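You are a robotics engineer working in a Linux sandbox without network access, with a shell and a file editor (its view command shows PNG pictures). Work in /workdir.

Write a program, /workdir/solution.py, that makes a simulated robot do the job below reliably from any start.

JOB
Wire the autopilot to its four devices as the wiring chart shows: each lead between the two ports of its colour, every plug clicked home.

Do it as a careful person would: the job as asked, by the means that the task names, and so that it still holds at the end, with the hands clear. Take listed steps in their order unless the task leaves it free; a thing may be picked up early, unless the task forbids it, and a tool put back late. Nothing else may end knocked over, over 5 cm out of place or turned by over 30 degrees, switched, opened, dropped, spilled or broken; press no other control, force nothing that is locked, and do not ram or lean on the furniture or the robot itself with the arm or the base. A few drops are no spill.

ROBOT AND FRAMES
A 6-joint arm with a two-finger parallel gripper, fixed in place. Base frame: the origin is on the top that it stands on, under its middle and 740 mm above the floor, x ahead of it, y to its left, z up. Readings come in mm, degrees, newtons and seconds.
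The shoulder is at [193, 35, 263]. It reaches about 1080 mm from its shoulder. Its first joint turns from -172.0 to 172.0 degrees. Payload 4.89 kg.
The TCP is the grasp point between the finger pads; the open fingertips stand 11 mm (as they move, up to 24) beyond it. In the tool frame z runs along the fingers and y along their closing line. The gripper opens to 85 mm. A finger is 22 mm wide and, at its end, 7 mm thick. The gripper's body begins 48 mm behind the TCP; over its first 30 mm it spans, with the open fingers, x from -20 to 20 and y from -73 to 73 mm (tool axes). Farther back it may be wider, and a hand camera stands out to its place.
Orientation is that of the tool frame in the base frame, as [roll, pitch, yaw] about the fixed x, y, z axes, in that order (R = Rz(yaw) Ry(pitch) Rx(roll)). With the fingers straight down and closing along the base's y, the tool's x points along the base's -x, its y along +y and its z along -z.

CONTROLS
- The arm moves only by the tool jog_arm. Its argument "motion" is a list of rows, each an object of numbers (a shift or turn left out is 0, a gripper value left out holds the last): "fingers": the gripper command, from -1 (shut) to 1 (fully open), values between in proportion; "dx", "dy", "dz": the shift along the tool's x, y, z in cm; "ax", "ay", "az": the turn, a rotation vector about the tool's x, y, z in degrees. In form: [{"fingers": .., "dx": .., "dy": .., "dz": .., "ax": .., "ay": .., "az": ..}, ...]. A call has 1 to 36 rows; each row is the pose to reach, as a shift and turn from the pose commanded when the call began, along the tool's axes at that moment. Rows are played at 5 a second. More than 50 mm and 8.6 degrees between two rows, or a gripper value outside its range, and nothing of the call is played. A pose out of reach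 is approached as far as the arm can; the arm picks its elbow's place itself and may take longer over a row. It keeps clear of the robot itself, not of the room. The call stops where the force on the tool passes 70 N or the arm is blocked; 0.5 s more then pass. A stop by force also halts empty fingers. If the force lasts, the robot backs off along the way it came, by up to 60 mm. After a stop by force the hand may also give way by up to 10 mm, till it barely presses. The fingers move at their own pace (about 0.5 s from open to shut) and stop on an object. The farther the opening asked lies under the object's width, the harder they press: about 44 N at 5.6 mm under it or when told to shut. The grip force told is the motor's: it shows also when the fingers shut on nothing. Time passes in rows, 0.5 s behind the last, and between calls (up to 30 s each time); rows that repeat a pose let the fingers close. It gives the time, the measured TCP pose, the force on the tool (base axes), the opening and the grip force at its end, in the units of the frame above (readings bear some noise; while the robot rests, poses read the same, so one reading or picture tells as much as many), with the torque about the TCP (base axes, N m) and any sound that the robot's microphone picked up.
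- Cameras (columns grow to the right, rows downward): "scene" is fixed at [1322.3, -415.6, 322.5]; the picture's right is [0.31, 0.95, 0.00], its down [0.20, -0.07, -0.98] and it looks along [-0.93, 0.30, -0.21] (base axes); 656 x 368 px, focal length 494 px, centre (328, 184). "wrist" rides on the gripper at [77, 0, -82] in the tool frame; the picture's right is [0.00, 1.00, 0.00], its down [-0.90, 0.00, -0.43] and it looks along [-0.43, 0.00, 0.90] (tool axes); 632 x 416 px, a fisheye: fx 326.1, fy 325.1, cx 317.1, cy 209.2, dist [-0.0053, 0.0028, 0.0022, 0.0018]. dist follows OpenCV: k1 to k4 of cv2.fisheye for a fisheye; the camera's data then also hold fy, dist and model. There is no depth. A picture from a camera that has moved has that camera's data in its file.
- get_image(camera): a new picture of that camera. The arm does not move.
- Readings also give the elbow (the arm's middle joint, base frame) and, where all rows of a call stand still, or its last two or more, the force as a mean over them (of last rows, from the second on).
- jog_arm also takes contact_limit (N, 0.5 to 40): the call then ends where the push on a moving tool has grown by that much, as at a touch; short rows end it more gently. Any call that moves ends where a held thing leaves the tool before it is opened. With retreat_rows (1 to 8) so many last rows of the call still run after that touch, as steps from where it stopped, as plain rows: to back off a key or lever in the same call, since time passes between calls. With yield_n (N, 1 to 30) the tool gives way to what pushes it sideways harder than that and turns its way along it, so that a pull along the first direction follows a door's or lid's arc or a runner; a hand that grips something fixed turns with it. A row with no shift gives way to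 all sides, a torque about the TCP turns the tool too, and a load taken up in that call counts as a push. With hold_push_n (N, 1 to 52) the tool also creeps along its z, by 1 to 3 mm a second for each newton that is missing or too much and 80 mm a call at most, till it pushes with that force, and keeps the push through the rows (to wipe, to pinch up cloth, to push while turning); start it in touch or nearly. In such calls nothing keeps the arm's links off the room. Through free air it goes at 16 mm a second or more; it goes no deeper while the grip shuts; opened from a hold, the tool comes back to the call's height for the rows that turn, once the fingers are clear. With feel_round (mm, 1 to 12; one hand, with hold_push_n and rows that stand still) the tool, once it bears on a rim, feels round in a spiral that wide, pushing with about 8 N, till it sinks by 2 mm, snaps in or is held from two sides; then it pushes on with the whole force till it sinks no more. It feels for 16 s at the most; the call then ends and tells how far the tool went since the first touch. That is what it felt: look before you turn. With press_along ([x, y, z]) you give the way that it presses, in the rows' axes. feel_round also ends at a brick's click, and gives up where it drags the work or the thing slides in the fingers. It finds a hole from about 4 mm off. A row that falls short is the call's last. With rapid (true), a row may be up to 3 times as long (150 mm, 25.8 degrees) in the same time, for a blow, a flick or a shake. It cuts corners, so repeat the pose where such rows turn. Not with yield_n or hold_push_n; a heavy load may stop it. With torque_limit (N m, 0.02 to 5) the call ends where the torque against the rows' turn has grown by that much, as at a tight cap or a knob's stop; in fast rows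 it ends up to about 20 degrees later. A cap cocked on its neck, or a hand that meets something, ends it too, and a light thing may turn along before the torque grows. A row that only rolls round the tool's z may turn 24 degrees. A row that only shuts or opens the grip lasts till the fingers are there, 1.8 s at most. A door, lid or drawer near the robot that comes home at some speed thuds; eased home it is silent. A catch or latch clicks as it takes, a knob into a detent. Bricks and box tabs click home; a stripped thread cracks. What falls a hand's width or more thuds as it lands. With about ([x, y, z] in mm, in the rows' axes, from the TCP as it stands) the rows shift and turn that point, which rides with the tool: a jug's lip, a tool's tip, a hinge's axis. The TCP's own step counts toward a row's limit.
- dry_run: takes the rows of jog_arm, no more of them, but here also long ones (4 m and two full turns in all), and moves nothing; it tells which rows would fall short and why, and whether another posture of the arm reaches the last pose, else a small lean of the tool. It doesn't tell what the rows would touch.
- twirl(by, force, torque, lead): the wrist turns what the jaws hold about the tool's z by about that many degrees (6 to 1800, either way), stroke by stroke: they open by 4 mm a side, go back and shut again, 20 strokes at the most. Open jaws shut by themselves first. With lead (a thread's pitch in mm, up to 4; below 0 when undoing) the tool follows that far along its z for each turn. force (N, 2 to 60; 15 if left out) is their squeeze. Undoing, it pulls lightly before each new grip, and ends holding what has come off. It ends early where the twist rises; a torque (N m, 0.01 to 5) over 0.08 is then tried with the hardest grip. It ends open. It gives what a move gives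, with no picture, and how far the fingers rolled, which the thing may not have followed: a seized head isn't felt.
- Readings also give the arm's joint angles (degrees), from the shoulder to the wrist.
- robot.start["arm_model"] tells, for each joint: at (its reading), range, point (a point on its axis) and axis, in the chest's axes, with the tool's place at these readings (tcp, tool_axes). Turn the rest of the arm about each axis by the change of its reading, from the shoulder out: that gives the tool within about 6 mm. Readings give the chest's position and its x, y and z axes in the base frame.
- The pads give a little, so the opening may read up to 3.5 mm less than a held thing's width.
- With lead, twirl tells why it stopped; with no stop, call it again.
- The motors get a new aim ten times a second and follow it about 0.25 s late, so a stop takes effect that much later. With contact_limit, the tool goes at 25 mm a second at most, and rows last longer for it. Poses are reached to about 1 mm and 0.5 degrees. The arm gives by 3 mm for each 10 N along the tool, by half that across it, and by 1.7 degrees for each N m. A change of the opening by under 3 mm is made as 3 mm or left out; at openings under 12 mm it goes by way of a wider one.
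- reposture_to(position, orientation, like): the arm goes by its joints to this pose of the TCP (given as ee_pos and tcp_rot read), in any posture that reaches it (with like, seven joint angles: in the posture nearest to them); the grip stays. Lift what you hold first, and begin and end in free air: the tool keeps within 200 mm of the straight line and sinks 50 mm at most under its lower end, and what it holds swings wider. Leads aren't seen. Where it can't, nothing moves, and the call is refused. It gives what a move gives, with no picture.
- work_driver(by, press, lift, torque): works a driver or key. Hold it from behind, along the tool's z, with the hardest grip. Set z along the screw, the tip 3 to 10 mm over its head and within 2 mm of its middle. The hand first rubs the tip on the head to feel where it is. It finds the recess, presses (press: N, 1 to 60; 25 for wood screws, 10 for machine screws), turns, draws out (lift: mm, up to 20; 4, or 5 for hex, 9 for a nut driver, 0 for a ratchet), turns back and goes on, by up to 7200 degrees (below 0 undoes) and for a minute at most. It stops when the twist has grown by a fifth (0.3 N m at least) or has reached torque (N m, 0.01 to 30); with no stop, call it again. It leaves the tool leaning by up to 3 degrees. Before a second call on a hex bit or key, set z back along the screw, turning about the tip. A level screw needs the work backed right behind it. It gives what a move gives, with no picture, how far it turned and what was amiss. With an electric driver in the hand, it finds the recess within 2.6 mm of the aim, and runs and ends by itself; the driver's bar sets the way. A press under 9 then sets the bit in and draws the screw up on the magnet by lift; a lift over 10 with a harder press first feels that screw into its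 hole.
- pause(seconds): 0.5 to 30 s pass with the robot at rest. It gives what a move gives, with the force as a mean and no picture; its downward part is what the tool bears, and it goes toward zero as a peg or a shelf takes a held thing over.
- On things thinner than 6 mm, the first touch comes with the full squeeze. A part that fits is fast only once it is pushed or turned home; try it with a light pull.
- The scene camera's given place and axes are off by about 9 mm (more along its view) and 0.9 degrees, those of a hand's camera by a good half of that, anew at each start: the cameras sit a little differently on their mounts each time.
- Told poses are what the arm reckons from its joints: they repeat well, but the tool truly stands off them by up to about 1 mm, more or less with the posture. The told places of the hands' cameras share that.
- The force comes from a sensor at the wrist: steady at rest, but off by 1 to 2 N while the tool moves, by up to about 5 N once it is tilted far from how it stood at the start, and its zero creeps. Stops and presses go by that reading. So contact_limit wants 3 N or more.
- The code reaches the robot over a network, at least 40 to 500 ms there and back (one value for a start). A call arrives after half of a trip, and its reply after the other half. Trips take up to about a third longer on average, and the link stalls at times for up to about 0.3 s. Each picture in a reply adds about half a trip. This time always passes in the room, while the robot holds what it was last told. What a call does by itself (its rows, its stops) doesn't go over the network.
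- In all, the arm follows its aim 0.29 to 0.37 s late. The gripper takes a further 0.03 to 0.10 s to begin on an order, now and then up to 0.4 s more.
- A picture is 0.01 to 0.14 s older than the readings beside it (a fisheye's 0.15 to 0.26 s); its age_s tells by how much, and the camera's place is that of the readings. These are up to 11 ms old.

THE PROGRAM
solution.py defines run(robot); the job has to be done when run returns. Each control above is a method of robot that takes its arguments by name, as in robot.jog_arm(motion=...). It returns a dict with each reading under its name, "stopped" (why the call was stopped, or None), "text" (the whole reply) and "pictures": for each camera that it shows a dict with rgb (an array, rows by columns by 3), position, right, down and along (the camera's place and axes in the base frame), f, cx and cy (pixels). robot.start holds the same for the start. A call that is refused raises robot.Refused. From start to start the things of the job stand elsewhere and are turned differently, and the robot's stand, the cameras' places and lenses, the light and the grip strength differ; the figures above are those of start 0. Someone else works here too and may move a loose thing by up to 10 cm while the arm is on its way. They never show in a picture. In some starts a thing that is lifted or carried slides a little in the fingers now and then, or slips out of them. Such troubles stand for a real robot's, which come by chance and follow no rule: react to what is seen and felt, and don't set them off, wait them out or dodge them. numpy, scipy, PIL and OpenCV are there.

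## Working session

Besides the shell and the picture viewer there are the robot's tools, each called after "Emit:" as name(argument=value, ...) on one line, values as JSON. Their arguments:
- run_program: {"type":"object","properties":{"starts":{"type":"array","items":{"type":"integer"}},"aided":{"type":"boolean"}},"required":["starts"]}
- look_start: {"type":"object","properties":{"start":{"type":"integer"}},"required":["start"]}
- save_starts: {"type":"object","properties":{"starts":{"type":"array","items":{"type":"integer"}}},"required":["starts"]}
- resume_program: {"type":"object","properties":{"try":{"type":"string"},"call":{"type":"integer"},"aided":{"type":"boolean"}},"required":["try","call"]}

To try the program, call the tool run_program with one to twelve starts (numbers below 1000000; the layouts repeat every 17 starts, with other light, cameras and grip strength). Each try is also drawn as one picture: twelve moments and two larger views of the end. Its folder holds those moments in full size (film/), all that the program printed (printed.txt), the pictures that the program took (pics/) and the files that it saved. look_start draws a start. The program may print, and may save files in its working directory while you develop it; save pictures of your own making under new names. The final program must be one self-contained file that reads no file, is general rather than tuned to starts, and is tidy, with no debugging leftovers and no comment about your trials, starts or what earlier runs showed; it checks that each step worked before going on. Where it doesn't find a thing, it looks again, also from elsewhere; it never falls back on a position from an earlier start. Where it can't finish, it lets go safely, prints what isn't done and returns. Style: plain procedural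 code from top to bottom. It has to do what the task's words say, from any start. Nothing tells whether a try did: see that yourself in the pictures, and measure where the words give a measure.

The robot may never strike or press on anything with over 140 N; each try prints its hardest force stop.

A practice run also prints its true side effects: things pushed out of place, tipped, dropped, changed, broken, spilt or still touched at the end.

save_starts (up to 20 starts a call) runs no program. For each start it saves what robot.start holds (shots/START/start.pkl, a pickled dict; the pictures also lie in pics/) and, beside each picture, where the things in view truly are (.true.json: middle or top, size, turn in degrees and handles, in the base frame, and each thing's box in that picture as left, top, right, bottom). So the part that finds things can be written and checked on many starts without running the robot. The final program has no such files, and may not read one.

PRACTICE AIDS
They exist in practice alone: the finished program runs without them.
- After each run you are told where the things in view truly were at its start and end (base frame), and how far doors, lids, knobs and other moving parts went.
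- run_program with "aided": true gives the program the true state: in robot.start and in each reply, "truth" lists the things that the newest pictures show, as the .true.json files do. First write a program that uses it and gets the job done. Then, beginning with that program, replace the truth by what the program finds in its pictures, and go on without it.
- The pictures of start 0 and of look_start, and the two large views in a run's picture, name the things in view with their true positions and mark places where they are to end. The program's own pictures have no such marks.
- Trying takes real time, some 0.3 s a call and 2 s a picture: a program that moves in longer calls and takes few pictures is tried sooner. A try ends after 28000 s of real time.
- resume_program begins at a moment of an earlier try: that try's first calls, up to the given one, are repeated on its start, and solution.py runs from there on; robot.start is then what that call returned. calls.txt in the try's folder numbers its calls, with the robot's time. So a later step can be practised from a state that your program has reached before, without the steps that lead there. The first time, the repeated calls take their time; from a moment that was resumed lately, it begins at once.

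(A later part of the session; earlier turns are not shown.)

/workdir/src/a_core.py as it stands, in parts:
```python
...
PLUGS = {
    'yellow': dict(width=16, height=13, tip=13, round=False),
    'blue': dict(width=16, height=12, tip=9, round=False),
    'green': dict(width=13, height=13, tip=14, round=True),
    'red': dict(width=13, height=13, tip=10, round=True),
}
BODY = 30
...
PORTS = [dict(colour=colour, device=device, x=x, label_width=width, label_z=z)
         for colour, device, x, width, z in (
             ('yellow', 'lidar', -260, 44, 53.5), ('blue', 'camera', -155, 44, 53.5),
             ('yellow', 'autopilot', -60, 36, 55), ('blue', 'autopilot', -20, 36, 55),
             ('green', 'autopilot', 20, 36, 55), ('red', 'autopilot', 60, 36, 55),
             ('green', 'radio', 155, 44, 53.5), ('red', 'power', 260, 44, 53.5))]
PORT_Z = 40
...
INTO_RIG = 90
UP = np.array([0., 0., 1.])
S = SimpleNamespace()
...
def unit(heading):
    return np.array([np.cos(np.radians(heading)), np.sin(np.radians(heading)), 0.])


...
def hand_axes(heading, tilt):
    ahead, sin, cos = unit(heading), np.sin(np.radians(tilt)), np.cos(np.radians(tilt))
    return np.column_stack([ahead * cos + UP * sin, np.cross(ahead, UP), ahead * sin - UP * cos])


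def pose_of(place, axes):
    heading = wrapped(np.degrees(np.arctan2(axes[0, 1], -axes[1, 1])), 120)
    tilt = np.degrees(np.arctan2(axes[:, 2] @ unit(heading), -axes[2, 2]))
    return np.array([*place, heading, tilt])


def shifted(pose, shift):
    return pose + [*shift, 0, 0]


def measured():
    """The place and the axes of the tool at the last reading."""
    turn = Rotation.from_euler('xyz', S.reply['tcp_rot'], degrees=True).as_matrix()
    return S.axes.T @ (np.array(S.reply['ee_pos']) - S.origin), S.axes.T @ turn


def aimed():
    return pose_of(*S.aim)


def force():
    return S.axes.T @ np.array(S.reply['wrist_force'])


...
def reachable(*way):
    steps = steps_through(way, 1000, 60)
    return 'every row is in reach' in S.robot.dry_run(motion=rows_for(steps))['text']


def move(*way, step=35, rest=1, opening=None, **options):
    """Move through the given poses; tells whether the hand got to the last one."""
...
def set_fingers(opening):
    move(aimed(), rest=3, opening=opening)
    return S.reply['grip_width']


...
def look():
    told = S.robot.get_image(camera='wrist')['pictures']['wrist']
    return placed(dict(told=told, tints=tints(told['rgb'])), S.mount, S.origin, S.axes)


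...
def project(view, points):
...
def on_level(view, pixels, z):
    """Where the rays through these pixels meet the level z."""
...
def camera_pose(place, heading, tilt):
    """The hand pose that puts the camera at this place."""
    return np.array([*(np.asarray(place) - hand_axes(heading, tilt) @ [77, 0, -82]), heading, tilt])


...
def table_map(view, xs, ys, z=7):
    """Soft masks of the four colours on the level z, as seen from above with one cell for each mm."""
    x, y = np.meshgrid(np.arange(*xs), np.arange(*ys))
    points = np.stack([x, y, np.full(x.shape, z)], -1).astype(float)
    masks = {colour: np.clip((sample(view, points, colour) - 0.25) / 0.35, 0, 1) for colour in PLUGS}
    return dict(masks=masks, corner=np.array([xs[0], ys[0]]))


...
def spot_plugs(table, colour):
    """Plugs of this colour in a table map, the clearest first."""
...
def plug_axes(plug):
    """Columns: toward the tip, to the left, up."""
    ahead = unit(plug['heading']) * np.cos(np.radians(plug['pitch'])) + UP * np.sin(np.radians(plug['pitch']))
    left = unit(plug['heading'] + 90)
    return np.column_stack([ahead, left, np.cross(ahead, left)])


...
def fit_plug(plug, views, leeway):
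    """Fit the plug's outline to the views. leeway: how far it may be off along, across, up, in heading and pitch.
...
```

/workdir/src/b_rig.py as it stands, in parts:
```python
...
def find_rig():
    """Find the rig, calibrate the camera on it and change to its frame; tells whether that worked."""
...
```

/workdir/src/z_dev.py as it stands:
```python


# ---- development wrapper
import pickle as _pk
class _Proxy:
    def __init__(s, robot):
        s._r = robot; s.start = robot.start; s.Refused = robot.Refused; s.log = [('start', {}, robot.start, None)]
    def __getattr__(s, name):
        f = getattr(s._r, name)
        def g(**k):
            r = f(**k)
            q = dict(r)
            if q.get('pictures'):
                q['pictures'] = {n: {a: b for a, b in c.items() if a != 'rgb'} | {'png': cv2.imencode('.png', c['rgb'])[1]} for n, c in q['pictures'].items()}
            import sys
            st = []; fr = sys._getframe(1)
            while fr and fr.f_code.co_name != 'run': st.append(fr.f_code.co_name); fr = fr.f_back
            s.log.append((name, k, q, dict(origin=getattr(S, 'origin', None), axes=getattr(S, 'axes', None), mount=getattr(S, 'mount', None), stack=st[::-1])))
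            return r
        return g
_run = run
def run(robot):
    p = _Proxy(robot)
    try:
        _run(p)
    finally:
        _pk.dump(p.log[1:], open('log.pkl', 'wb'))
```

```bash
cd /workdir/src && cat > c_plan.py <<'E'


# ---------------------------------------------------------------- choosing a grip

def seated_plug(port):
    return dict(colour=port['colour'], middle=np.array([port['x'], -BODY / 2, PORT_Z]), heading=INTO_RIG, pitch=0)


def hand_points(opening):
    """Points on the fingers, the gripper and the camera, in the tool's axes."""
    half, points = opening / 2, []
    for z, depth, inner, outer in ((24, 11, half, half + 7), (12, 11, half, half + 7), (0, 11, half, half + 8),
                                   (-14, 14, half, half + 14), (-30, 20, half, half + 24), (-48, 20, 0, half + 34),
                                   (-75, 36, 0, 62), (-110, 56, 0, 45), (-160, 48, 0, 48), (-220, 55, 0, 55)):
        points += [(x, side * y, z) for x in np.linspace(-depth, depth, 5)
                   for y in np.linspace(inner, outer, 3) for side in (-1, 1)]
    points += [(x, y, z) for x in (60, 94) for y in (-17, 0, 17) for z in (-65, -99)]
    return np.array(points, float)


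def hand_clear(pose, opening):
    """Whether the hand keeps off the devices, the aerials, the chart and the plugs that are in."""
    points = pose[:3] + hand_points(opening) @ hand_axes(*pose[3:]).T
    boxes = [([-305, -2, -9], [305, 95, 92]), ([110, 8, 0], [200, 55, 142]), ([-350, 95, 0], [350, 400, 275])]
    boxes += [([port['x'] - 10, -48, PORT_Z - 9], [port['x'] + 10, 0, PORT_Z + 9]) for port in S.seated]
    return not any(np.all((points > low) & (points < high), axis=1).any() for low, high in boxes)


def hand_at(corner, heading, tilt):
    """The hand pose that puts the lowest corner of the fingertips here."""
    return np.array([*(corner - hand_axes(heading, tilt) @ [-11, 0, 24]), heading, tilt])


def grip_on(plug, tilt, twist=0):
    """A hand pose round the plug's body that leaves the front of the body free."""
    along = BODY / 2 - 4.5 - 22 * np.cos(np.radians(tilt))
    corner = plug['middle'] + plug_axes(plug) @ [along, 0, 1 - PLUGS[plug['colour']]['height'] / 2]
    corner[2] = max(corner[2], 1)
    return hand_at(corner, plug['heading'] + twist, tilt + plug['pitch'])


def in_hand(plug, pose):
    """The plug as the fingers have it at this pose: its middle in the tool's axes, and the tilt that levels it."""
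    middle = hand_axes(*pose[3:]).T @ (plug['middle'] - pose[:3]) * [1, 0, 1]
    return dict(colour=plug['colour'], middle=middle, tilt=pose[4] - plug['pitch'])


def hand_for(held, middle, heading=INTO_RIG):
    """The hand pose that holds the plug level, with its middle here."""
    return np.array([*(middle - hand_axes(heading, held['tilt']) @ held['middle']), heading, held['tilt']])


def held_plug(held):
    place, axes = measured()
    pose = pose_of(place, axes)
    return dict(colour=held['colour'], middle=place + axes @ held['middle'], heading=pose[3], pitch=pose[4] - held['tilt'])


def cover(table, colours, middle, heading, along, across):
    """How many square mm of these colours lie in a strip on each side of a line."""
    a, b = np.meshgrid(np.arange(*along), np.concatenate([np.arange(*across), -np.arange(*across)]))
    cells = (middle[:2] - table['corner'] + a[..., None] * unit(heading)[:2]
             + b[..., None] * unit(heading + 90)[:2]).astype(np.float32)
    return sum(cv2.remap(table['masks'][colour], cells[..., 0], cells[..., 1], cv2.INTER_LINEAR).sum()
               for colour in colours)


def clutter(table, colour, pose, width, opening):
    """How much cord the fingers would press on or pinch at this pose, besides the thing that they are to take."""
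    corner = pose[:3] + hand_axes(*pose[3:]) @ [-11, 0, 24]
    along = (-5, min(24, 4 + 7 / np.tan(np.radians(max(pose[4], 5)))))
    others = [other for other in PLUGS if other != colour]
    return (cover(table, others, corner, pose[3], along, (0.5, opening / 2 + 8))
            + cover(table, [colour], corner, pose[3], along, (min(width / 2 + 4, opening / 2), opening / 2 + 8)))


def choose_grip(plug, port, table):
    """A free and reachable grip from which the plug can go straight into the port: (pose, opening), or None."""
    width, options = PLUGS[plug['colour']]['width'], []
    for tilt in (35, 28, 42, 20, 50):
        for twist in (0, -15, 15):
            pose = grip_on(plug, tilt, twist)
            home = hand_for(in_hand(plug, pose), seated_plug(port)['middle'])
            for opening in (width + 13, width + 7)[:1 if twist else 2]:
                if not (hand_clear(home, width + 8) and all(hand_clear(shifted(pose, rise * UP), opening)
                                                            for rise in range(0, 70, 10))):
                    continue
                mess = clutter(table, plug['colour'], pose, width, opening)
                if mess < 14:
                    cost = mess + abs(tilt - 35) / 3 + abs(twist) / 2 + 3 * (opening < width + 10)
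                    options.append((cost, pose, opening, home))
    for _, pose, opening, home in sorted(options, key=lambda option: option[0]):
        if reachable(shifted(pose, 70 * UP), pose, shifted(pose, 60 * UP), shifted(home, [0, -35, 22]),
                     shifted(home, [0, -20, 0]), shifted(home, [0, 14, 0])):
            return pose, opening
    return None
E
cat > d_work.py <<'E'


# ---------------------------------------------------------------- one plug

def travel(pose, height=130, **options):
    """Go to a pose over everything that lies before the rig."""
    here = aimed()
    way = [np.array([*end[:2], max(end[2], height), *end[3:]]) for end in (here, pose)]
    return move(*way, pose, **options)


def settle(pose):
    """Go to a pose nearby and take out what the arm falls short of it."""
    move(pose, step=12)
    S.aim = measured()
    if np.abs(aimed() - pose).max() > 0.35:
        move(pose)


def overview(x):
    """Look at the table before the rig from above; gives the table map and the loose plugs in it."""
    for y in (-200, -260, -150):
        pose = camera_pose([x, y, 320], INTO_RIG, 30)
        if reachable(pose):
            travel(pose, rest=3, opening=85)
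            break
    view = look()
    table = table_map(view, (-520, 520), (-400, 30))
    seated = [on_level(view, project(view, seated_plug(port)['middle'][None]), 7)[0] for port in S.seated]
    plugs = [plug for colour in PLUGS for plug in spot_plugs(table, colour)
             if plug['middle'][1] < 0 and all(np.linalg.norm(plug['middle'] - place) > 18 for place in seated)]
    return table, plugs


def examine(plug):
    """Look at a plug from close by and from two sides; gives its pose and the table map round it, or None."""
    views = []
    heading = np.clip(plug['heading'], 50, 130)
    for ahead, turn, tilt in ((-45, 0, 42), (35, 0, 18), (-70, 0, 48), (0, -25, 30), (0, 25, 30)):
        place = plug['middle'] + ahead * unit(heading + turn)
        pose = camera_pose([*place[:2], 190], heading + turn, tilt)
        if len(views) < 2 and hand_clear(pose, 60) and reachable(pose) and travel(pose, height=90, rest=3, opening=60):
            views.append(look())
    if not views:
        return None
    x, y = plug['middle'][:2].astype(int)
    table = table_map(views[-1], (x - 160, x + 160), (y - 160, y + 160))
    near = [other for other in spot_plugs(table, plug['colour']) if np.linalg.norm(other['middle'] - plug['middle']) < 20]
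    if not near:
        return None
    plug = fit_plug(near[0], views, [6, 6, 6, 15, 10])
    print('   seen', plug['middle'].round(1), np.round([plug['heading'], plug['pitch'], plug['misfit']], 2), len(views))
    if abs(plug['pitch']) < 3 and plug['middle'][2] < near[0]['middle'][2] + 1.8:
        plug = fit_plug(near[0], views, [6, 6, 1e-3, 15, 1e-3])
    return plug, table


def check_held(held):
    """Look at the plug in the fingers; gives it with its place along its axis corrected, or None."""
    expected = held_plug(held)
    view = look()
    seen = fit_plug(expected, [view], [8, 1, 1e-3, 2, 1e-3])
    slide = (seen['middle'] - expected['middle']) @ plug_axes(expected)
    free = fit_plug(seen, [view], [8, 1, 5, 2, 10])
    print('   held', slide.round(2), np.round([seen['heading'] - expected['heading'], seen['misfit'], seen['swell']], 2),
          'free', np.round([free['middle'][2] - seen['middle'][2], free['pitch'] - seen['pitch'], free['swell']], 2))
    if seen['misfit'] > 0.12:
        return None
    return dict(held, middle=held['middle'] + measured()[1].T @ plug_axes(expected)[:, 0] * slide[0])


def pick_up(plug, pose, opening):
    """Take the plug and lift it; gives how it is held, or None."""
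    move(shifted(pose, 45 * UP), opening=opening, rest=0)
    move(shifted(pose, 12 * UP), step=17)
    S.aim = measured()
    if not move(pose, step=3, contact_limit=8):
        print('   descent stopped', S.reply['stopped'], (aimed() - pose).round(1))
    held = in_hand(plug, pose_of(*measured()))
    width = set_fingers(0)
    print('   width', width, force().round(1), (pose_of(*measured()) - pose).round(1))
    if abs(width - PLUGS[plug['colour']]['width']) < 1.5:
        held = check_held(held)
        if held:
            return held
    let_go(opening)
    return None


def let_go(opening):
    S.aim = measured()
    set_fingers(opening)
    move(shifted(aimed(), 60 * UP - 12 * unit(aimed()[3])), step=15, rest=0)


def short_of_home(held, port):
    return (seated_plug(port)['middle'] - held_plug(held)['middle'])[1]


def push_home(held, port):
    """Push the plug into the port before it; tells whether it clicked home."""
    home = hand_for(held, seated_plug(port)['middle'])
    move(shifted(home, [0, 12, 0]), step=1.2, contact_limit=20)
    clicked = 'snap' in S.reply['text']
    print('   push', clicked, round(short_of_home(held, port), 1), force().round(1))
    return clicked


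def plug_in(held, port):
    """Carry the held plug to the port and push it home; tells whether it clicked."""
    tip = PLUGS[held['colour']]['tip']
    before = shifted(hand_for(held, seated_plug(port)['middle']), [0, -tip - 6, 0])
    lifted = aimed()
    lifted[2] = before[2] + 24
    if not move(lifted, shifted(before, [0, -12, 24]), step=12, rest=0):
        print('   carry stopped', S.reply['text'])
    settle(before)
    print('   before', force().round(1), S.reply['grip_width'])
    held = check_held(held)
    clicked = held and push_home(held, port)
    if not clicked:
        S.aim = measured()
        move(before)
        move(shifted(before, [0, -50, 0]), shifted(before, [0, -50, -32]), step=10)
    let_go(PLUGS[port['colour']]['width'] + 9)
    return clicked


# ---------------------------------------------------------------- the job

def next_jobs(plugs):
    """Pairs of a loose plug and its port, the best one to do first."""
    jobs = []
    for colour in ('blue', 'yellow', 'red', 'green'):
        ports = [port for port in PORTS if port['colour'] == colour and port not in S.seated]
        loose = sorted([plug for plug in plugs if plug['colour'] == colour][:len(ports)], key=lambda plug: plug['middle'][0])
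        pairs = list(zip(loose, ports))
        middle = np.mean([plug['middle'][0] for plug in loose]) if loose else 0
        jobs += sorted(pairs, key=lambda pair: -abs(pair[1]['x'] - middle))
    return jobs


def run(robot):
    S.robot, S.reply, S.seated = robot, robot.start, []
    S.origin, S.axes, S.mount = np.zeros(3), np.eye(3), np.zeros(6)
    S.aim = measured()
    if not find_rig():
        print('Nothing is wired: the rig was not found.')
        return
    tries = {port['x']: 0 for port in PORTS}
    for _ in range(14):
        table, plugs = overview(0)
        jobs = [job for job in next_jobs(plugs) if tries[job[1]['x']] < 2]
        if not jobs:
            break
        plug, port = min(jobs, key=lambda job: tries[job[1]['x']])
        tries[port['x']] += 1
        print(port['colour'], port['device'])
        seen = examine(plug)
        grip = seen and choose_grip(seen[0], port, seen[1])
        if not grip:
            print('   no grip')
            continue
        held = pick_up(seen[0], *grip)
        if held and plug_in(held, port):
            S.seated.append(port)
    print('DONE', len(S.seated), S.reply['clock'])
E
cat > ../build.sh <<'E'
cd /workdir/src && cat a_core.py b_rig.py c_plan.py d_work.py "$@" > ../solution.py
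E
sh ../build.sh z_dev.py
```

```text
(no output)
```

Emit:
run_program(starts=[0,11], aided=true)

```text
start 0: the program ran to its end; ended at 589 s after 289 calls; force stops 0; side effects: none; picture: runs/013_start0/film.png
truly, at the start (base frame, mm): yellow lead middle [534.0, -171.0, 3.0]; yellow plug middle [495.0, -69.0, 7.0], turned 5.0 degrees; yellow plug middle [555.0, -63.0, 7.0], turned 4.0 degrees; blue lead middle [286.0, -183.0, 3.0]; blue plug middle [313.0, -79.0, 6.0], turned -31.0 degrees; blue plug middle [364.0, -109.0, 6.0], turned -31.0 degrees; green lead middle [784.0, -212.0, 3.0]; green plug middle [703.0, -137.0, 7.0], turned 31.0 degrees; green plug middle [754.0, -105.0, 7.0], turned 31.0 degrees; red lead middle [608.0, -254.0, 3.0]; red plug middle [531.0, -177.0, 7.0], turned 28.0 degrees; red plug middle [592.0, -142.0, 7.0], turned 23.0 degrees
truly, at the end (base frame, mm): yellow lead middle [515.0, -183.0, 4.0]; yellow plug middle [497.0, -71.0, 7.0], turned 5.0 degrees; yellow plug middle [485.0, -100.0, 7.0], turned 26.0 degrees; blue lead middle [454.0, -140.0, 19.0]; blue plug middle [385.0, -40.0, 39.0], turned 0.0 degrees; blue plug middle [520.0, -41.0, 39.0], turned -1.0 degrees; green lead middle [636.0, -203.0, 3.0]; green plug middle [559.0, -105.0, 7.0], turned 17.0 degrees; green plug middle [698.0, -90.0, 7.0], turned -12.0 degrees; red lead middle [723.0, -182.0, 14.0]; red plug middle [549.0, -225.0, 9.0], turned 104.0 degrees; red plug middle [800.0, -39.0, 39.0], turned 0.0 degrees; wiring chart middle [509.0, 248.0, 133.0], turned -4.0 degrees
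8  0.01  0.29] free [-1.09  5.67  0.51]
   before [0.8 0.5 0.8] 16.1
   held [-0.31 -0.56  0.  ] [0.09 0.03 0.49] free [ 2.83 -0.98  0.12]
   push False 5.8 [ 1.  -1.4 -0.7]
red power
   seen [  52.2 -118.2    6.6] [112.77  -6.31   0.  ] 2
   width 12.7 [0.6 0.5 1.1] [ 0.4  0.4 -0.9  0.2  0.1]
   held [-0.44 -0.46 -0.  ] [-0.03  0.01 -0.18] free [-2.94 -0.29  0.17]
   before [0.6 0.4 0.4] 12.7
   held [ 0.28 -0.67 -0.  ] [ 0.22  0.01 -0.03] free [-2.68  4.75  0.36]
   push False 9.4 [ 0.6 -2.  -0.2]
red autopilot
   seen [   3.3 -148.     7.4] [170.15  -2.39   0.  ] 2
   no grip
green autopilot
   seen [ 164.5 -114.3    7.8] [121.3   -6.04   0.  ] 2
   width 12.7 [0.2 0.5 1.6] [-0.  -0.5  0.2  0.1  0. ]
   held [ 0.04 -0.75 -0.  ] [ 0.43  0.01 -0.34] free [-3.82 -3.21  0.08]
   before [0.6 0.6 1.6] 12.7
   held [ 0.26 -0.61 -0.  ] [ 0.57  0.01 -0.31] free [-4.2   1.78  0.21]
   push False 2.2 [-0.4  4.9  4.8]
green radio
   seen [209.6 -67.4   6.9] [44.88 -7.01  0.  ] 2
   width 12.7 [ 0.2 -0.3  1. ] [0.6 0.2 0.1 0.1 0.1]
   held [-0.4  -0.33 -0.  ] [ 0.66  0.   -0.42] free [-2.89 -0.17 -0.07]
   before [0.9 0.3 1.1] 12.7
   held [-0.43 -0.5  -0.  ] [ 0.62  0.01 -0.27] free [-3.5   3.5   0.19]
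   push False 14.1 [ 0.4 -1.8  0.5]
yellow lidar
   seen [-63.1 -71.2   9.6] [ 1.1915e+02 -6.6900e+00  1.0000e-02] 2
   no grip
yellow autopilot
   seen [-42.6 -49.    8.9] [94.95 -6.99  0.  ] 2
   no grip
red power
   seen [255.8 -78.5   7.1] [58.72 -7.06  0.  ] 2
   width 12.7 [ 0.6 -0.1  1.3] [-0.8 -0.1  0.4 -0.2  0.2]
   held [-0.34 -0.55 -0.  ] [-0.02  0.01 -0.18] free [-2.76  2.32  0.17]
   before [0.9 0.2 1.4] 12.7
   held [-0.34 -0.97 -0.  ] [ 0.14  0.02 -0.04] free [-3.41  4.68  0.4 ]
   push True 0.2 [-0.5 -1.1  2.9]
red autopilot
   seen [   5.6 -148.3    7.1] [161.75  -2.18   0.  ] 2
   no grip
green radio
   seen [146.9 -28.5   7.1] [104.27  -6.13   0.  ] 2
   width 12.7 [0.6 0.6 1.5] [-0.9 -0.3 -0.3 -0.1 -0.1]
   held [-0.07 -0.81 -0.  ] [0.4  0.01 0.26] free [-0.92 -2.94  0.37]
   before [0.6 0.  2.1] 12.7
   held [-0.01 -0.79 -0.  ] [0.3 0.  0.1] free [-2.12 -2.89  0.32]
   push False 14.3 [ 0.4 -0.8  0.6]
green autopilot
   seen [ 28.3 -72.    7.1] [130.22  -6.4    0.  ] 2
   width 12.7 [-0.3  0.4  1.3] [-0.1 -0.2  0.5  0.1  0.1]
   held [-0.27 -0.43 -0.  ] [ 0.35  0.02 -0.04] free [-3.8  -3.78  0.35]
   before [0.7 0.3 1.1] 12.7
   held [ 0.67 -0.65 -0.  ] [ 0.76  0.01 -0.17] free [-3.61  0.87  0.25]
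   push False 14.1 [ 0.  -1.3  0.4]
DONE 3 588.6

start 11: the program ran to its end; ended at 462 s after 268 calls; force stops 0; side effects: none; picture: runs/013_start11/film.png
truly, at the start (base frame, mm): yellow lead middle [444.0, -233.0, 3.0]; yellow plug middle [465.0, -126.0, 7.0], turned -27.0 degrees; yellow plug middle [519.0, -153.0, 7.0], turned -27.0 degrees; blue lead middle [285.0, -205.0, 3.0]; blue plug middle [318.0, -103.0, 6.0], turned -34.0 degrees; blue plug middle [368.0, -136.0, 6.0], turned -34.0 degrees; green lead middle [735.0, -202.0, 4.0]; green plug middle [696.0, -98.0, 6.0], turned 8.0 degrees; green plug middle [754.0, -94.0, 7.0], turned 4.0 degrees; red lead middle [633.0, -176.0, 3.0]; red plug middle [591.0, -77.0, 7.0], turned 6.0 degrees; red plug middle [650.0, -70.0, 7.0], turned 7.0 degrees; wiring chart middle [451.0, 173.0, 133.0], turned 1.0 degrees
truly, at the end (base frame, mm): yellow lead middle [395.0, -146.0, 14.0]; yellow plug middle [280.0, -38.0, 40.0], turned 0.0 degrees; yellow plug middle [502.0, -74.0, 7.0], turned -23.0 degrees; blue lead middle [432.0, -136.0, 17.0]; blue plug middle [385.0, -40.0, 39.0], turned 0.0 degrees; blue plug middle [520.0, -40.0, 39.0], turned -1.0 degrees; green lead middle [652.0, -138.0, 20.0]; green plug middle [560.0, -38.0, 40.0], turned 1.0 degrees; green plug middle [695.0, -37.0, 40.0], turned 0.0 degrees; red lead middle [683.0, -132.0, 24.0]; red plug middle [600.0, -40.0, 39.0], turned 1.0 degrees; red plug middle [800.0, -40.0, 40.0], turned -1.0 degrees; wiring chart middle [451.0, 173.0, 133.0], turned 1.0 degrees
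5 -0.3] 16.0
   held [-0.23 -1.01 -0.  ] [0.   0.05 0.24] free [-1.16  5.66  0.44]
   push False 4.8 [ 0.7 -1.9 -0.7]
yellow autopilot
   seen [ -21.1 -125.4    8.4] [ 5.447e+01 -6.760e+00  1.000e-02] 2
   width 16.0 [ 1.1 -0.3  1.2] [-1.1 -0.   0.1  0.2  0.1]
   held [-0.01 -1.02 -0.  ] [0.4  0.02 0.27] free [-1.19 -4.02  0.4 ]
   before [ 0.8 -0.2  0.5] 16.0
   held [-0.31 -0.92 -0.  ] [0.21 0.05 0.37] free [-0.66 -6.6   0.46]
   push False 6.0 [ 0.4 -0.9  2.4]
red power
   seen [110.5 -45.6   7.4] [96.57 -7.04  0.  ] 2
   width 12.8 [ 0.7 -0.5  0.3] [-0.2  0.2  0.1 -0.2 -0.3]
   held [-0.18 -0.99 -0.  ] [ 0.5   0.01 -0.22] free [-2.95  1.43  0.07]
   before [ 0.8 -0.6 -0.3] 12.8
   held [ 0.27 -1.13 -0.  ] [ 0.34  0.   -0.21] free [-2.46  4.93  0.11]
   push True 0.3 [ 0.4 -1.8  0.6]
red autopilot
   seen [ 59.4 -50.7   8.2] [135.63  -6.33   0.  ] 2
   width 12.8 [-0.  -0.1 -0.5] [ 0.7 -0.6 -0.1  0.2  0.1]
   held [-0.16 -0.96 -0.  ] [ 1.09  0.04 -0.17] free [-3.6  -1.64  0.14]
   before [ 0.5 -0.8  0.1] 12.8
   held [ 0.22 -1.08 -0.  ] [ 1.42  0.05 -0.11] free [-2.79 -0.96  0.16]
   push True 1.4 [0.2 8.5 1.9]
green autopilot
   seen [155.4 -75.5   7.3] [97.55 -5.83  0.  ] 2
   width 12.8 [ 0.6 -0.1  0.7] [-0.1  0.3 -0.3  0.1  0.1]
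   held [-0.42 -1.44 -0.  ] [-0.1   0.03 -0.1 ] free [-2.46  3.11  0.15]
   before [ 1.  -0.3  0. ] 12.8
   held [ 0.2  -0.88 -0.  ] [-0.03  0.01 -0.04] free [-2.18  4.8   0.22]
   push True 0.4 [1.9 7.8 0.6]
green radio
   seen [212.9 -66.    8. ] [66.89 -5.96  0.  ] 2
   width 12.8 [ 0.9 -0.5  0.6] [ 0.3  0.1  0.6 -0.1  0.1]
   held [ 0.17 -0.93 -0.  ] [ 0.8   0.01 -0.15] free [-2.45  1.27  0.08]
   before [ 1.  -0.8  0.3] 12.8
   held [-0.26 -1.2  -0.  ] [ 0.77  0.02 -0.13] free [-2.7   4.2   0.17]
   push True 0.2 [ 0.7 -2.3  1.8]
yellow lidar
   seen [-244.4  -74.     9.7] [127.7   -6.15   0.  ] 2
   width 16.0 [ 0.2 -0.2 -0.1] [ 0.4  0.5  0.2  0.3 -0.1]
   held [ 0.54 -1.1  -0.  ] [ 0.46  0.01 -0.03] free [-1.12 -1.19  0.1 ]
   before [ 1.2 -0.7  0.2] 16.0
   held [ 0.42 -0.86 -0.  ] [0.39 0.01 0.23] free [-1.92 -4.24  0.45]
   push True -0.1 [ 0.6 -2.9  2.4]
yellow autopilot
   seen [-65.8 -67.    9.5] [ 5.545e+01 -5.890e+00  1.000e-02] 2
   width 16.0 [ 1.1 -0.8  1.6] [ 0.4 -0.2 -0.1 -0.1 -0. ]
   held [ 2.19 -0.81 -0.  ] [-0.1   0.03  0.28] free [-1.33 -5.89  0.43]
   before [ 1.2 -0.7 -0.3] 16.0
   held [-0.21 -1.17 -0.  ] [-0.19  0.06  0.34] free [-0.62  6.05  0.48]
   push False 5.4 [ 0.9 -1.6  2.4]
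DONE 7 461.9
```

```bash
cd /workdir/src && python - <<'E'
s=open('d_work.py').read()
a=s.index("    heading = np.clip(plug['heading'], 50, 130)"); b=s.index("    if not views:")
s=s[:a]+"""    for aside in (60, -60, 0, 100, -100):
        place = plug['middle'] + aside * unit(plug['heading'] + 90)
        for heading, tilt in ((np.clip(plug['heading'], 60, 120), 25), (INTO_RIG, 35), (120, 40)):
            pose = camera_pose([*place[:2], 190], heading, tilt)
            if len(views) < 2 and hand_clear(pose, 85) and reachable(pose):
                travel(pose, height=80, rest=3, opening=85)
                views.append(look())
                break
"""+s[b:]
open('d_work.py','w').write(s)
E
cat > x_tol.py <<'E'
def run(robot):
    S.robot, S.reply, S.seated = robot, robot.start, []
    S.origin, S.axes, S.mount = np.zeros(3), np.eye(3), np.zeros(6)
    S.aim = measured()
    find_rig(); print(S.mount.round(2))
    for colour in ('yellow','red','green','blue'):
        table, plugs = overview(0)
        plug, port = [j for j in next_jobs(plugs) if j[1]['colour']==colour][0]
        print(port)
        seen = examine(plug)
        grip = seen and choose_grip(seen[0], port, seen[1])
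        if not grip: continue
        held = pick_up(seen[0], *grip)
        tip = PLUGS[colour]['tip']
        home = hand_for(held, seated_plug(port)['middle'])
        before = shifted(home, [0, -tip - 3, 0])
        lifted = aimed(); lifted[2] = before[2] + 24
        move(lifted, shifted(before, [0, -12, 24]), step=12, rest=0)
        settle(before); held = check_held(held)
        for axis in (0, 2):
            out = []
            for d in (-3,-2,-1.3,-0.6,0,0.6,1.3,2,3):
                o = np.eye(3)[axis]*d
                settle(shifted(before, o))
                e = pose_of(*measured()) - before
                move(shifted(home, o+[0,-1,0]), step=1.0, contact_limit=7)
                out.append(f"{e[axis]:.1f}:{short_of_home(held, port):.1f}{'S' if 'snap' in S.reply['text'] else ''}")
                S.aim = measured(); move(shifted(aimed(), [0, before[1]-aimed()[1], 0]), step=3)
            print('  xyz'[axis+2], *out)
        check_held(held)
        settle(shifted(before, [0,0,-3.5]))
        move(shifted(home, [0,0,-3.5]), step=1.0, contact_limit=7)
        print('rim', short_of_home(held, port))
        move(aimed(), rest=1, hold_push_n=20, feel_round=5, press_along=[float(v) for v in S.aim[1].T@[0,1,0]])
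        print([l for l in S.reply['text'].split('\n') if l.split(':')[0] not in ('ee_pos','tcp_rot','moment','joint angles','elbow','chest position','chest axes','grip_width','gripper_force')], (pose_of(*measured())-home).round(1))
        S.aim = measured(); move(aimed()); print(force().round(1), short_of_home(held, port))
        check_held(held)
        if 'snap' not in S.reply['text']: push_home(held, port)
        S.aim = measured(); out=[]
        for k in range(14):
            move(shifted(aimed(), [0,-1.2,0])); out.append(f"{short_of_home(held, port):.1f}:{force()[1]:.0f}"+('!' if 'heard' in S.reply['text'] else ''))
        print('pull', *out)
        push_home(held, port)
        let_go(PLUGS[colour]['width']+9); S.seated.append(port)
E
sh ../build.sh x_tol.py z_dev.py
```

```text
(no output)
```

Emit:
run_program(starts=[11])

```text
start 11: the program ran to its end; ended at 870 s after 500 calls; force stops 0; side effects: none; picture: runs/014_start11/film.png
truly, at the start (base frame, mm): yellow lead middle [444.0, -233.0, 3.0]; yellow plug middle [465.0, -126.0, 7.0], turned -27.0 degrees; yellow plug middle [519.0, -153.0, 7.0], turned -27.0 degrees; blue lead middle [285.0, -205.0, 3.0]; blue plug middle [318.0, -103.0, 6.0], turned -34.0 degrees; blue plug middle [368.0, -136.0, 6.0], turned -34.0 degrees; green lead middle [735.0, -202.0, 4.0]; green plug middle [696.0, -98.0, 6.0], turned 8.0 degrees; green plug middle [754.0, -94.0, 7.0], turned 4.0 degrees; red lead middle [633.0, -176.0, 3.0]; red plug middle [591.0, -77.0, 7.0], turned 6.0 degrees; red plug middle [650.0, -70.0, 7.0], turned 7.0 degrees; wiring chart middle [451.0, 173.0, 133.0], turned 1.0 degrees
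truly, at the end (base frame, mm): yellow lead middle [349.0, -175.0, 12.0]; yellow plug middle [280.0, -44.0, 41.0], turned 1.0 degrees; yellow plug middle [506.0, -148.0, 7.0], turned -68.0 degrees; blue lead middle [452.0, -146.0, 14.0]; blue plug middle [329.0, -66.0, 6.0], turned 46.0 degrees; blue plug middle [520.0, -40.0, 40.0], turned 0.0 degrees; green lead middle [635.0, -166.0, 6.0]; green plug middle [591.0, -51.0, 8.0], turned 0.0 degrees; green plug middle [746.0, -85.0, 7.0], turned -43.0 degrees; red lead middle [662.0, -171.0, 3.0]; red plug middle [569.0, -77.0, 7.0], turned 23.0 degrees; red plug middle [778.0, -75.0, 7.0], turned -45.0 degrees; wiring chart middle [451.0, 173.0, 133.0], turned 1.0 degrees
0
   push False -4.8 [  3.6 -17.7  -5.5]
{'colour': 'green', 'device': 'autopilot', 'x': 20, 'label_width': 36, 'label_z': 55}
   seen [155.2 -75.7   7.8] [97.34  0.79  0.  ] 2
   width 12.8 [ 1.2 -0.   0.1] [0.2 0.2 0.3 0.2 0.2]
   held [-0.14 -1.04  0.  ] [0.08 0.02 0.18] free [-0.55 -4.2   0.22]
   held [ 0.53 -1.   -0.  ] [0.06 0.01 0.07] free [-1.68 -2.35  0.21]
x -2.5:11.8 -1.8:7.9 -1.5:5.4 -0.6:7.7 0.6:12.1 0.2:12.4 0.9:8.0 2.2:12.7 3.0:14.0
z -3.6:13.7 -3.0:9.2 -1.4:6.8 -0.3:8.1 0.2:8.3 0.5:7.6 1.0:9.2 2.4:12.1 3.1:12.7
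   held [-0.29 -0.97  0.  ] [0.94 0.01 0.16] free [ 0.09 -6.    0.2 ]
rim 13.406903432188827
['clock: 645.8', 'wrist_force: [1.3, -2.4, -0.7]', 'mean force: [0.78, -8.78, 0.52]', "joints allow a turn about the tool's z of: [120.0, -230.0]", 'the tool went since the first touch: [1.9, 20.0, 0.0]', 'stopped in row 2: it sank and bears again, or is held from two sides; the commanded pose is now the measured one'] [ 2.   6.5 -3.5 -0.  -8.1]
[ 0.7 -1.  -0.4] -3.930644532435334
   held [-7.26 -1.74 -0.  ] [ 3.4   0.07 -0.46] free [-3.58 -6.72 -0.17]
   push False -4.5 [ 1.3 -1.6 -0.4]
pull -3.2:-0 -2.4:-0 -0.9:-1 -0.1:-0 1.1:-1 2.5:-0 3.3:-0 4.8:-0 6.3:-1 7.3:-0 8.6:-0 9.4:-0 11.5:-0 12.7:-0
   push False -4.8 [ 1.7 -2.5 -0.3]
{'colour': 'blue', 'device': 'autopilot', 'x': -20, 'label_width': 36, 'label_z': 55}
   seen [-172.  -111.7    7.3] [55.94  0.95  0.  ] 2
   width 16.0 [ 1.2 -1.3  1.2] [-0.9  0.2  0.1  0.1  0. ]
   held [ 0.18 -0.96  0.  ] [0.41 0.02 0.43] free [ 0.82 -5.94  0.34]
   held [-0.32 -0.83 -0.  ] [0.24 0.03 0.43] free [-0.73 -6.82  0.51]
x -3.2:8.9 -1.4:7.1 -2.3:7.5 -0.2:7.0 0.4:7.3 0.4:8.5 1.6:9.0 1.9:9.0 3.4:9.3
z -2.9:9.2 -1.7:8.6 -1.8:8.3 -0.3:7.0 -0.2:7.4 1.0:7.6 2.0:8.2 1.8:6.9 3.2:8.3
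   held [-0.21 -1.08 -0.  ] [0.26 0.02 0.38] free [-0.8   2.53  0.51]
rim 8.727709036766377
['clock: 838.5', 'wrist_force: [1.7, -2.7, -0.9]', 'mean force: [0.66, -9.49, 0.09]', "joints allow a turn about the tool's z of: [120.0, -220.0]", 'the tool went since the first touch: [-0.5, 10.2, 5.4]', 'heard: snap', 'stopped in row 2: it sank and bears again, or is held from two sides; the commanded pose is now the measured one'] [-0.2  1.7  1.9 -0.  -3.4]
[ 0.3 -0.5  0.1] -0.008950074968369748
   held [ 0.15 -1.13  0.  ] [0.31 0.03 0.54] free [ 0.95 -3.75  0.43]
   push False -0.1 [ 1.3 -2.7 -4.5]
pull -0.1:-2 -0.1:2 -0.1:5 0.4:7 1.4:8 2.8:8 7.6:-2! 7.6:-1 9.0:-1 11.0:-0 11.8:-0 12.9:0 13.7:0 15.1:-0
   push True -0.2 [ 2.7 -3.2 -5.1]
```

```bash
cd /workdir && head -c 3500 runs/014_start11/printed.txt
```

```text
rig at [540.6 -24.4   0. ], from 43 label sightings that agree to 0.36 px
[ -4.64   0.16 -14.39  -0.31   0.29   0.41]
{'colour': 'yellow', 'device': 'lidar', 'x': -260, 'label_width': 44, 'label_z': 53.5}
   seen [ -75.7 -103.1    7.5] [63.25  0.7   0.  ] 2
   width 16.0 [ 1.2 -0.1  0.9] [-0.2 -0.5  0.4  0.4  0. ]
   held [ 0.15 -0.4   0.  ] [0.2  0.03 0.64] free [ 1.88 -6.94  0.44]
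   held [-0.05 -0.9  -0.  ] [0.28 0.02 0.47] free [0.03 5.29 0.54]
x -2.9:12.8 -1.7:8.9 -1.8:7.2 -0.1:7.2 0.1:13.2 0.8:12.8 1.5:12.9 1.7:12.9 2.6:12.9
z -2.6:11.5 -2.5:12.3 -1.5:11.5 -0.5:9.8 0.0:7.6 0.6:8.9 1.4:11.2 2.5:9.3 3.5:11.1
   held [-0.5  -0.89 -0.  ] [0.56 0.02 0.33] free [-0.73 -6.82  0.44]
rim 12.614675524677004
['clock: 223.4', 'wrist_force: [0.9, -2.3, -0.6]', 'mean force: [0.28, -10.15, 0.8]', "joints allow a turn about the tool's z of: [150.0, -190.0]", 'the tool went since the first touch: [-0.4, 8.3, 6.8]', 'stopped in row 2: it sank and bears again, or is held from two sides; the commanded pose is now the measured one'] [-0.3 -3.6  3.5  0.6 -3.7]
[ 1.1 -1.5 -1.3] 5.13905326915113
   held [-0.7 -1.2 -0. ] [0.62 0.02 0.33] free [-0.    5.29  0.42]
   push False 5.2 [ 0.6 -1.9 -0.7]
pull 5.2:2 5.5:5 6.1:7 10.5:-1 11.3:-0 12.5:0 13.8:0 15.1:0 15.9:0 17.2:0 18.4:0 19.2:-0 20.7:0 21.5:-0
   push False 5.5 [ 0.8 -1.5 -0.2]
{'colour': 'red', 'device': 'power', 'x': 260, 'label_width': 44, 'label_z': 53.5}
   seen [110.7 -45.4   7.8] [96.61  0.66  0.  ] 2
   width 12.8 [ 0.7 -0.7  0.2] [ 0.6  0.1  0.1 -0.2 -0.2]
   held [ 0.32 -0.91 -0.  ] [0.11 0.02 0.08] free [-0.99 -4.33  0.16]
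   held [-0.11 -1.2  -0.  ] [0.27 0.02 0.05] free [-1.96 -2.8   0.22]
x -2.8:9.0 -2.2:6.9 -1.0:6.7 -0.2:6.6 -0.7:5.9 0.8:6.7 1.8:7.6 2.2:8.0 3.2:8.9
z -3.3:8.7 -2.0:6.2 -0.5:5.7 -0.3:5.3 0.4:6.1 0.6:5.8 1.6:6.1 2.2:5.0 2.3:5.8
   held [-0.62 -1.12 -0.  ] [ 0.38  0.01 -0.11] free [-1.92 -4.17  0.05]
rim 8.448478204807124
['clock: 435.6', 'wrist_force: [0.8, -5.5, -0.1]', 'mean force: [0.95, -8.01, -0.22]', "joints allow a turn about the tool's z of: [110.0, -230.0]", 'the tool went since the first touch: [3.9, 6.0, -4.3]'] [ 3.7 -1.9 -7.6  0.2 -0.5]
[ 1.  -5.6 -0.4] 2.212953763507713
   held [-2.31 -1.26 -0.  ] [ 0.09  0.04 -0.47] free [-4.09 -6.08 -0.12]
   push False -4.5 [ 1.4 -1.8 -0.4]
pull -3.1:-0 -2.3:-0 -1.1:-0 -0.1:-0 1.2:-0 2.7:0 3.6:-0 4.7:0 5.8:0 7.0:0 8.4:0 9.1:0 11.2:0 12.4:0
   push False -4.8 [  3.6 -17.7  -5.5]
{'colour': 'green', 'device': 'autopilot', 'x': 20, 'label_width': 36, 'label_z': 55}
   seen [155.2 -75.7   7.8] [97.34  0.79  0.  ] 2
   width 12.8 [ 1.2 -0.   0.1] [0.2 0.2 0.3 0.2 0.2]
   held [-0.14 -1.04  0.  ] [0.08 0.02 0.18] free [-0.55 -4.2   0.22]
   held [ 0.53 -1.   -0.  ] [0.06 0.01 0.07] free [-1.68 -2.35  0.21]
x -2.5:11.8 -1.8:7.9 -1.5:5.4 -0.6:7.7 0.6:12.1 0.2:12.4 0.9:8.0 2.2:12.7 3.0:14.0
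z -3.6:13.7 -3.0:9.2 -1.4:6.8 -0.3:8.1 0.2:8.3 0.5:7.6 1.0:9.2 2.4:12.1 3.1:12.7
   held [-0.29 -0.97  0.  ] [0.94 0.01 0.16] free [ 0.09 -6.    0.2 ]
rim 13.406903432188827
['clock: 645.8', 'wrist_force: [1.3, -2.4, -0.7]', 'mean force: [0.78, -8.78, 0.52]', "joints allow a turn about the tool's z of: [120.0, -230.0]", 'the tool went since the first touch: [1.9, 20.0, 0.0]', 'stopped in row 2: it sank and bears again, or is held from two sides; the commanded pose is now the measured one'] [ 2.   6.5 -3.5 -0.  -8.1]
[ 0.7 -1.  -0.4] -3.930644532435334
   held [-7.26 -1.74 -0.  ] [ 3.4   0.07 -0.46] free [-3.58 -6.72 -0.17]
   push False -4.5 [ 
```

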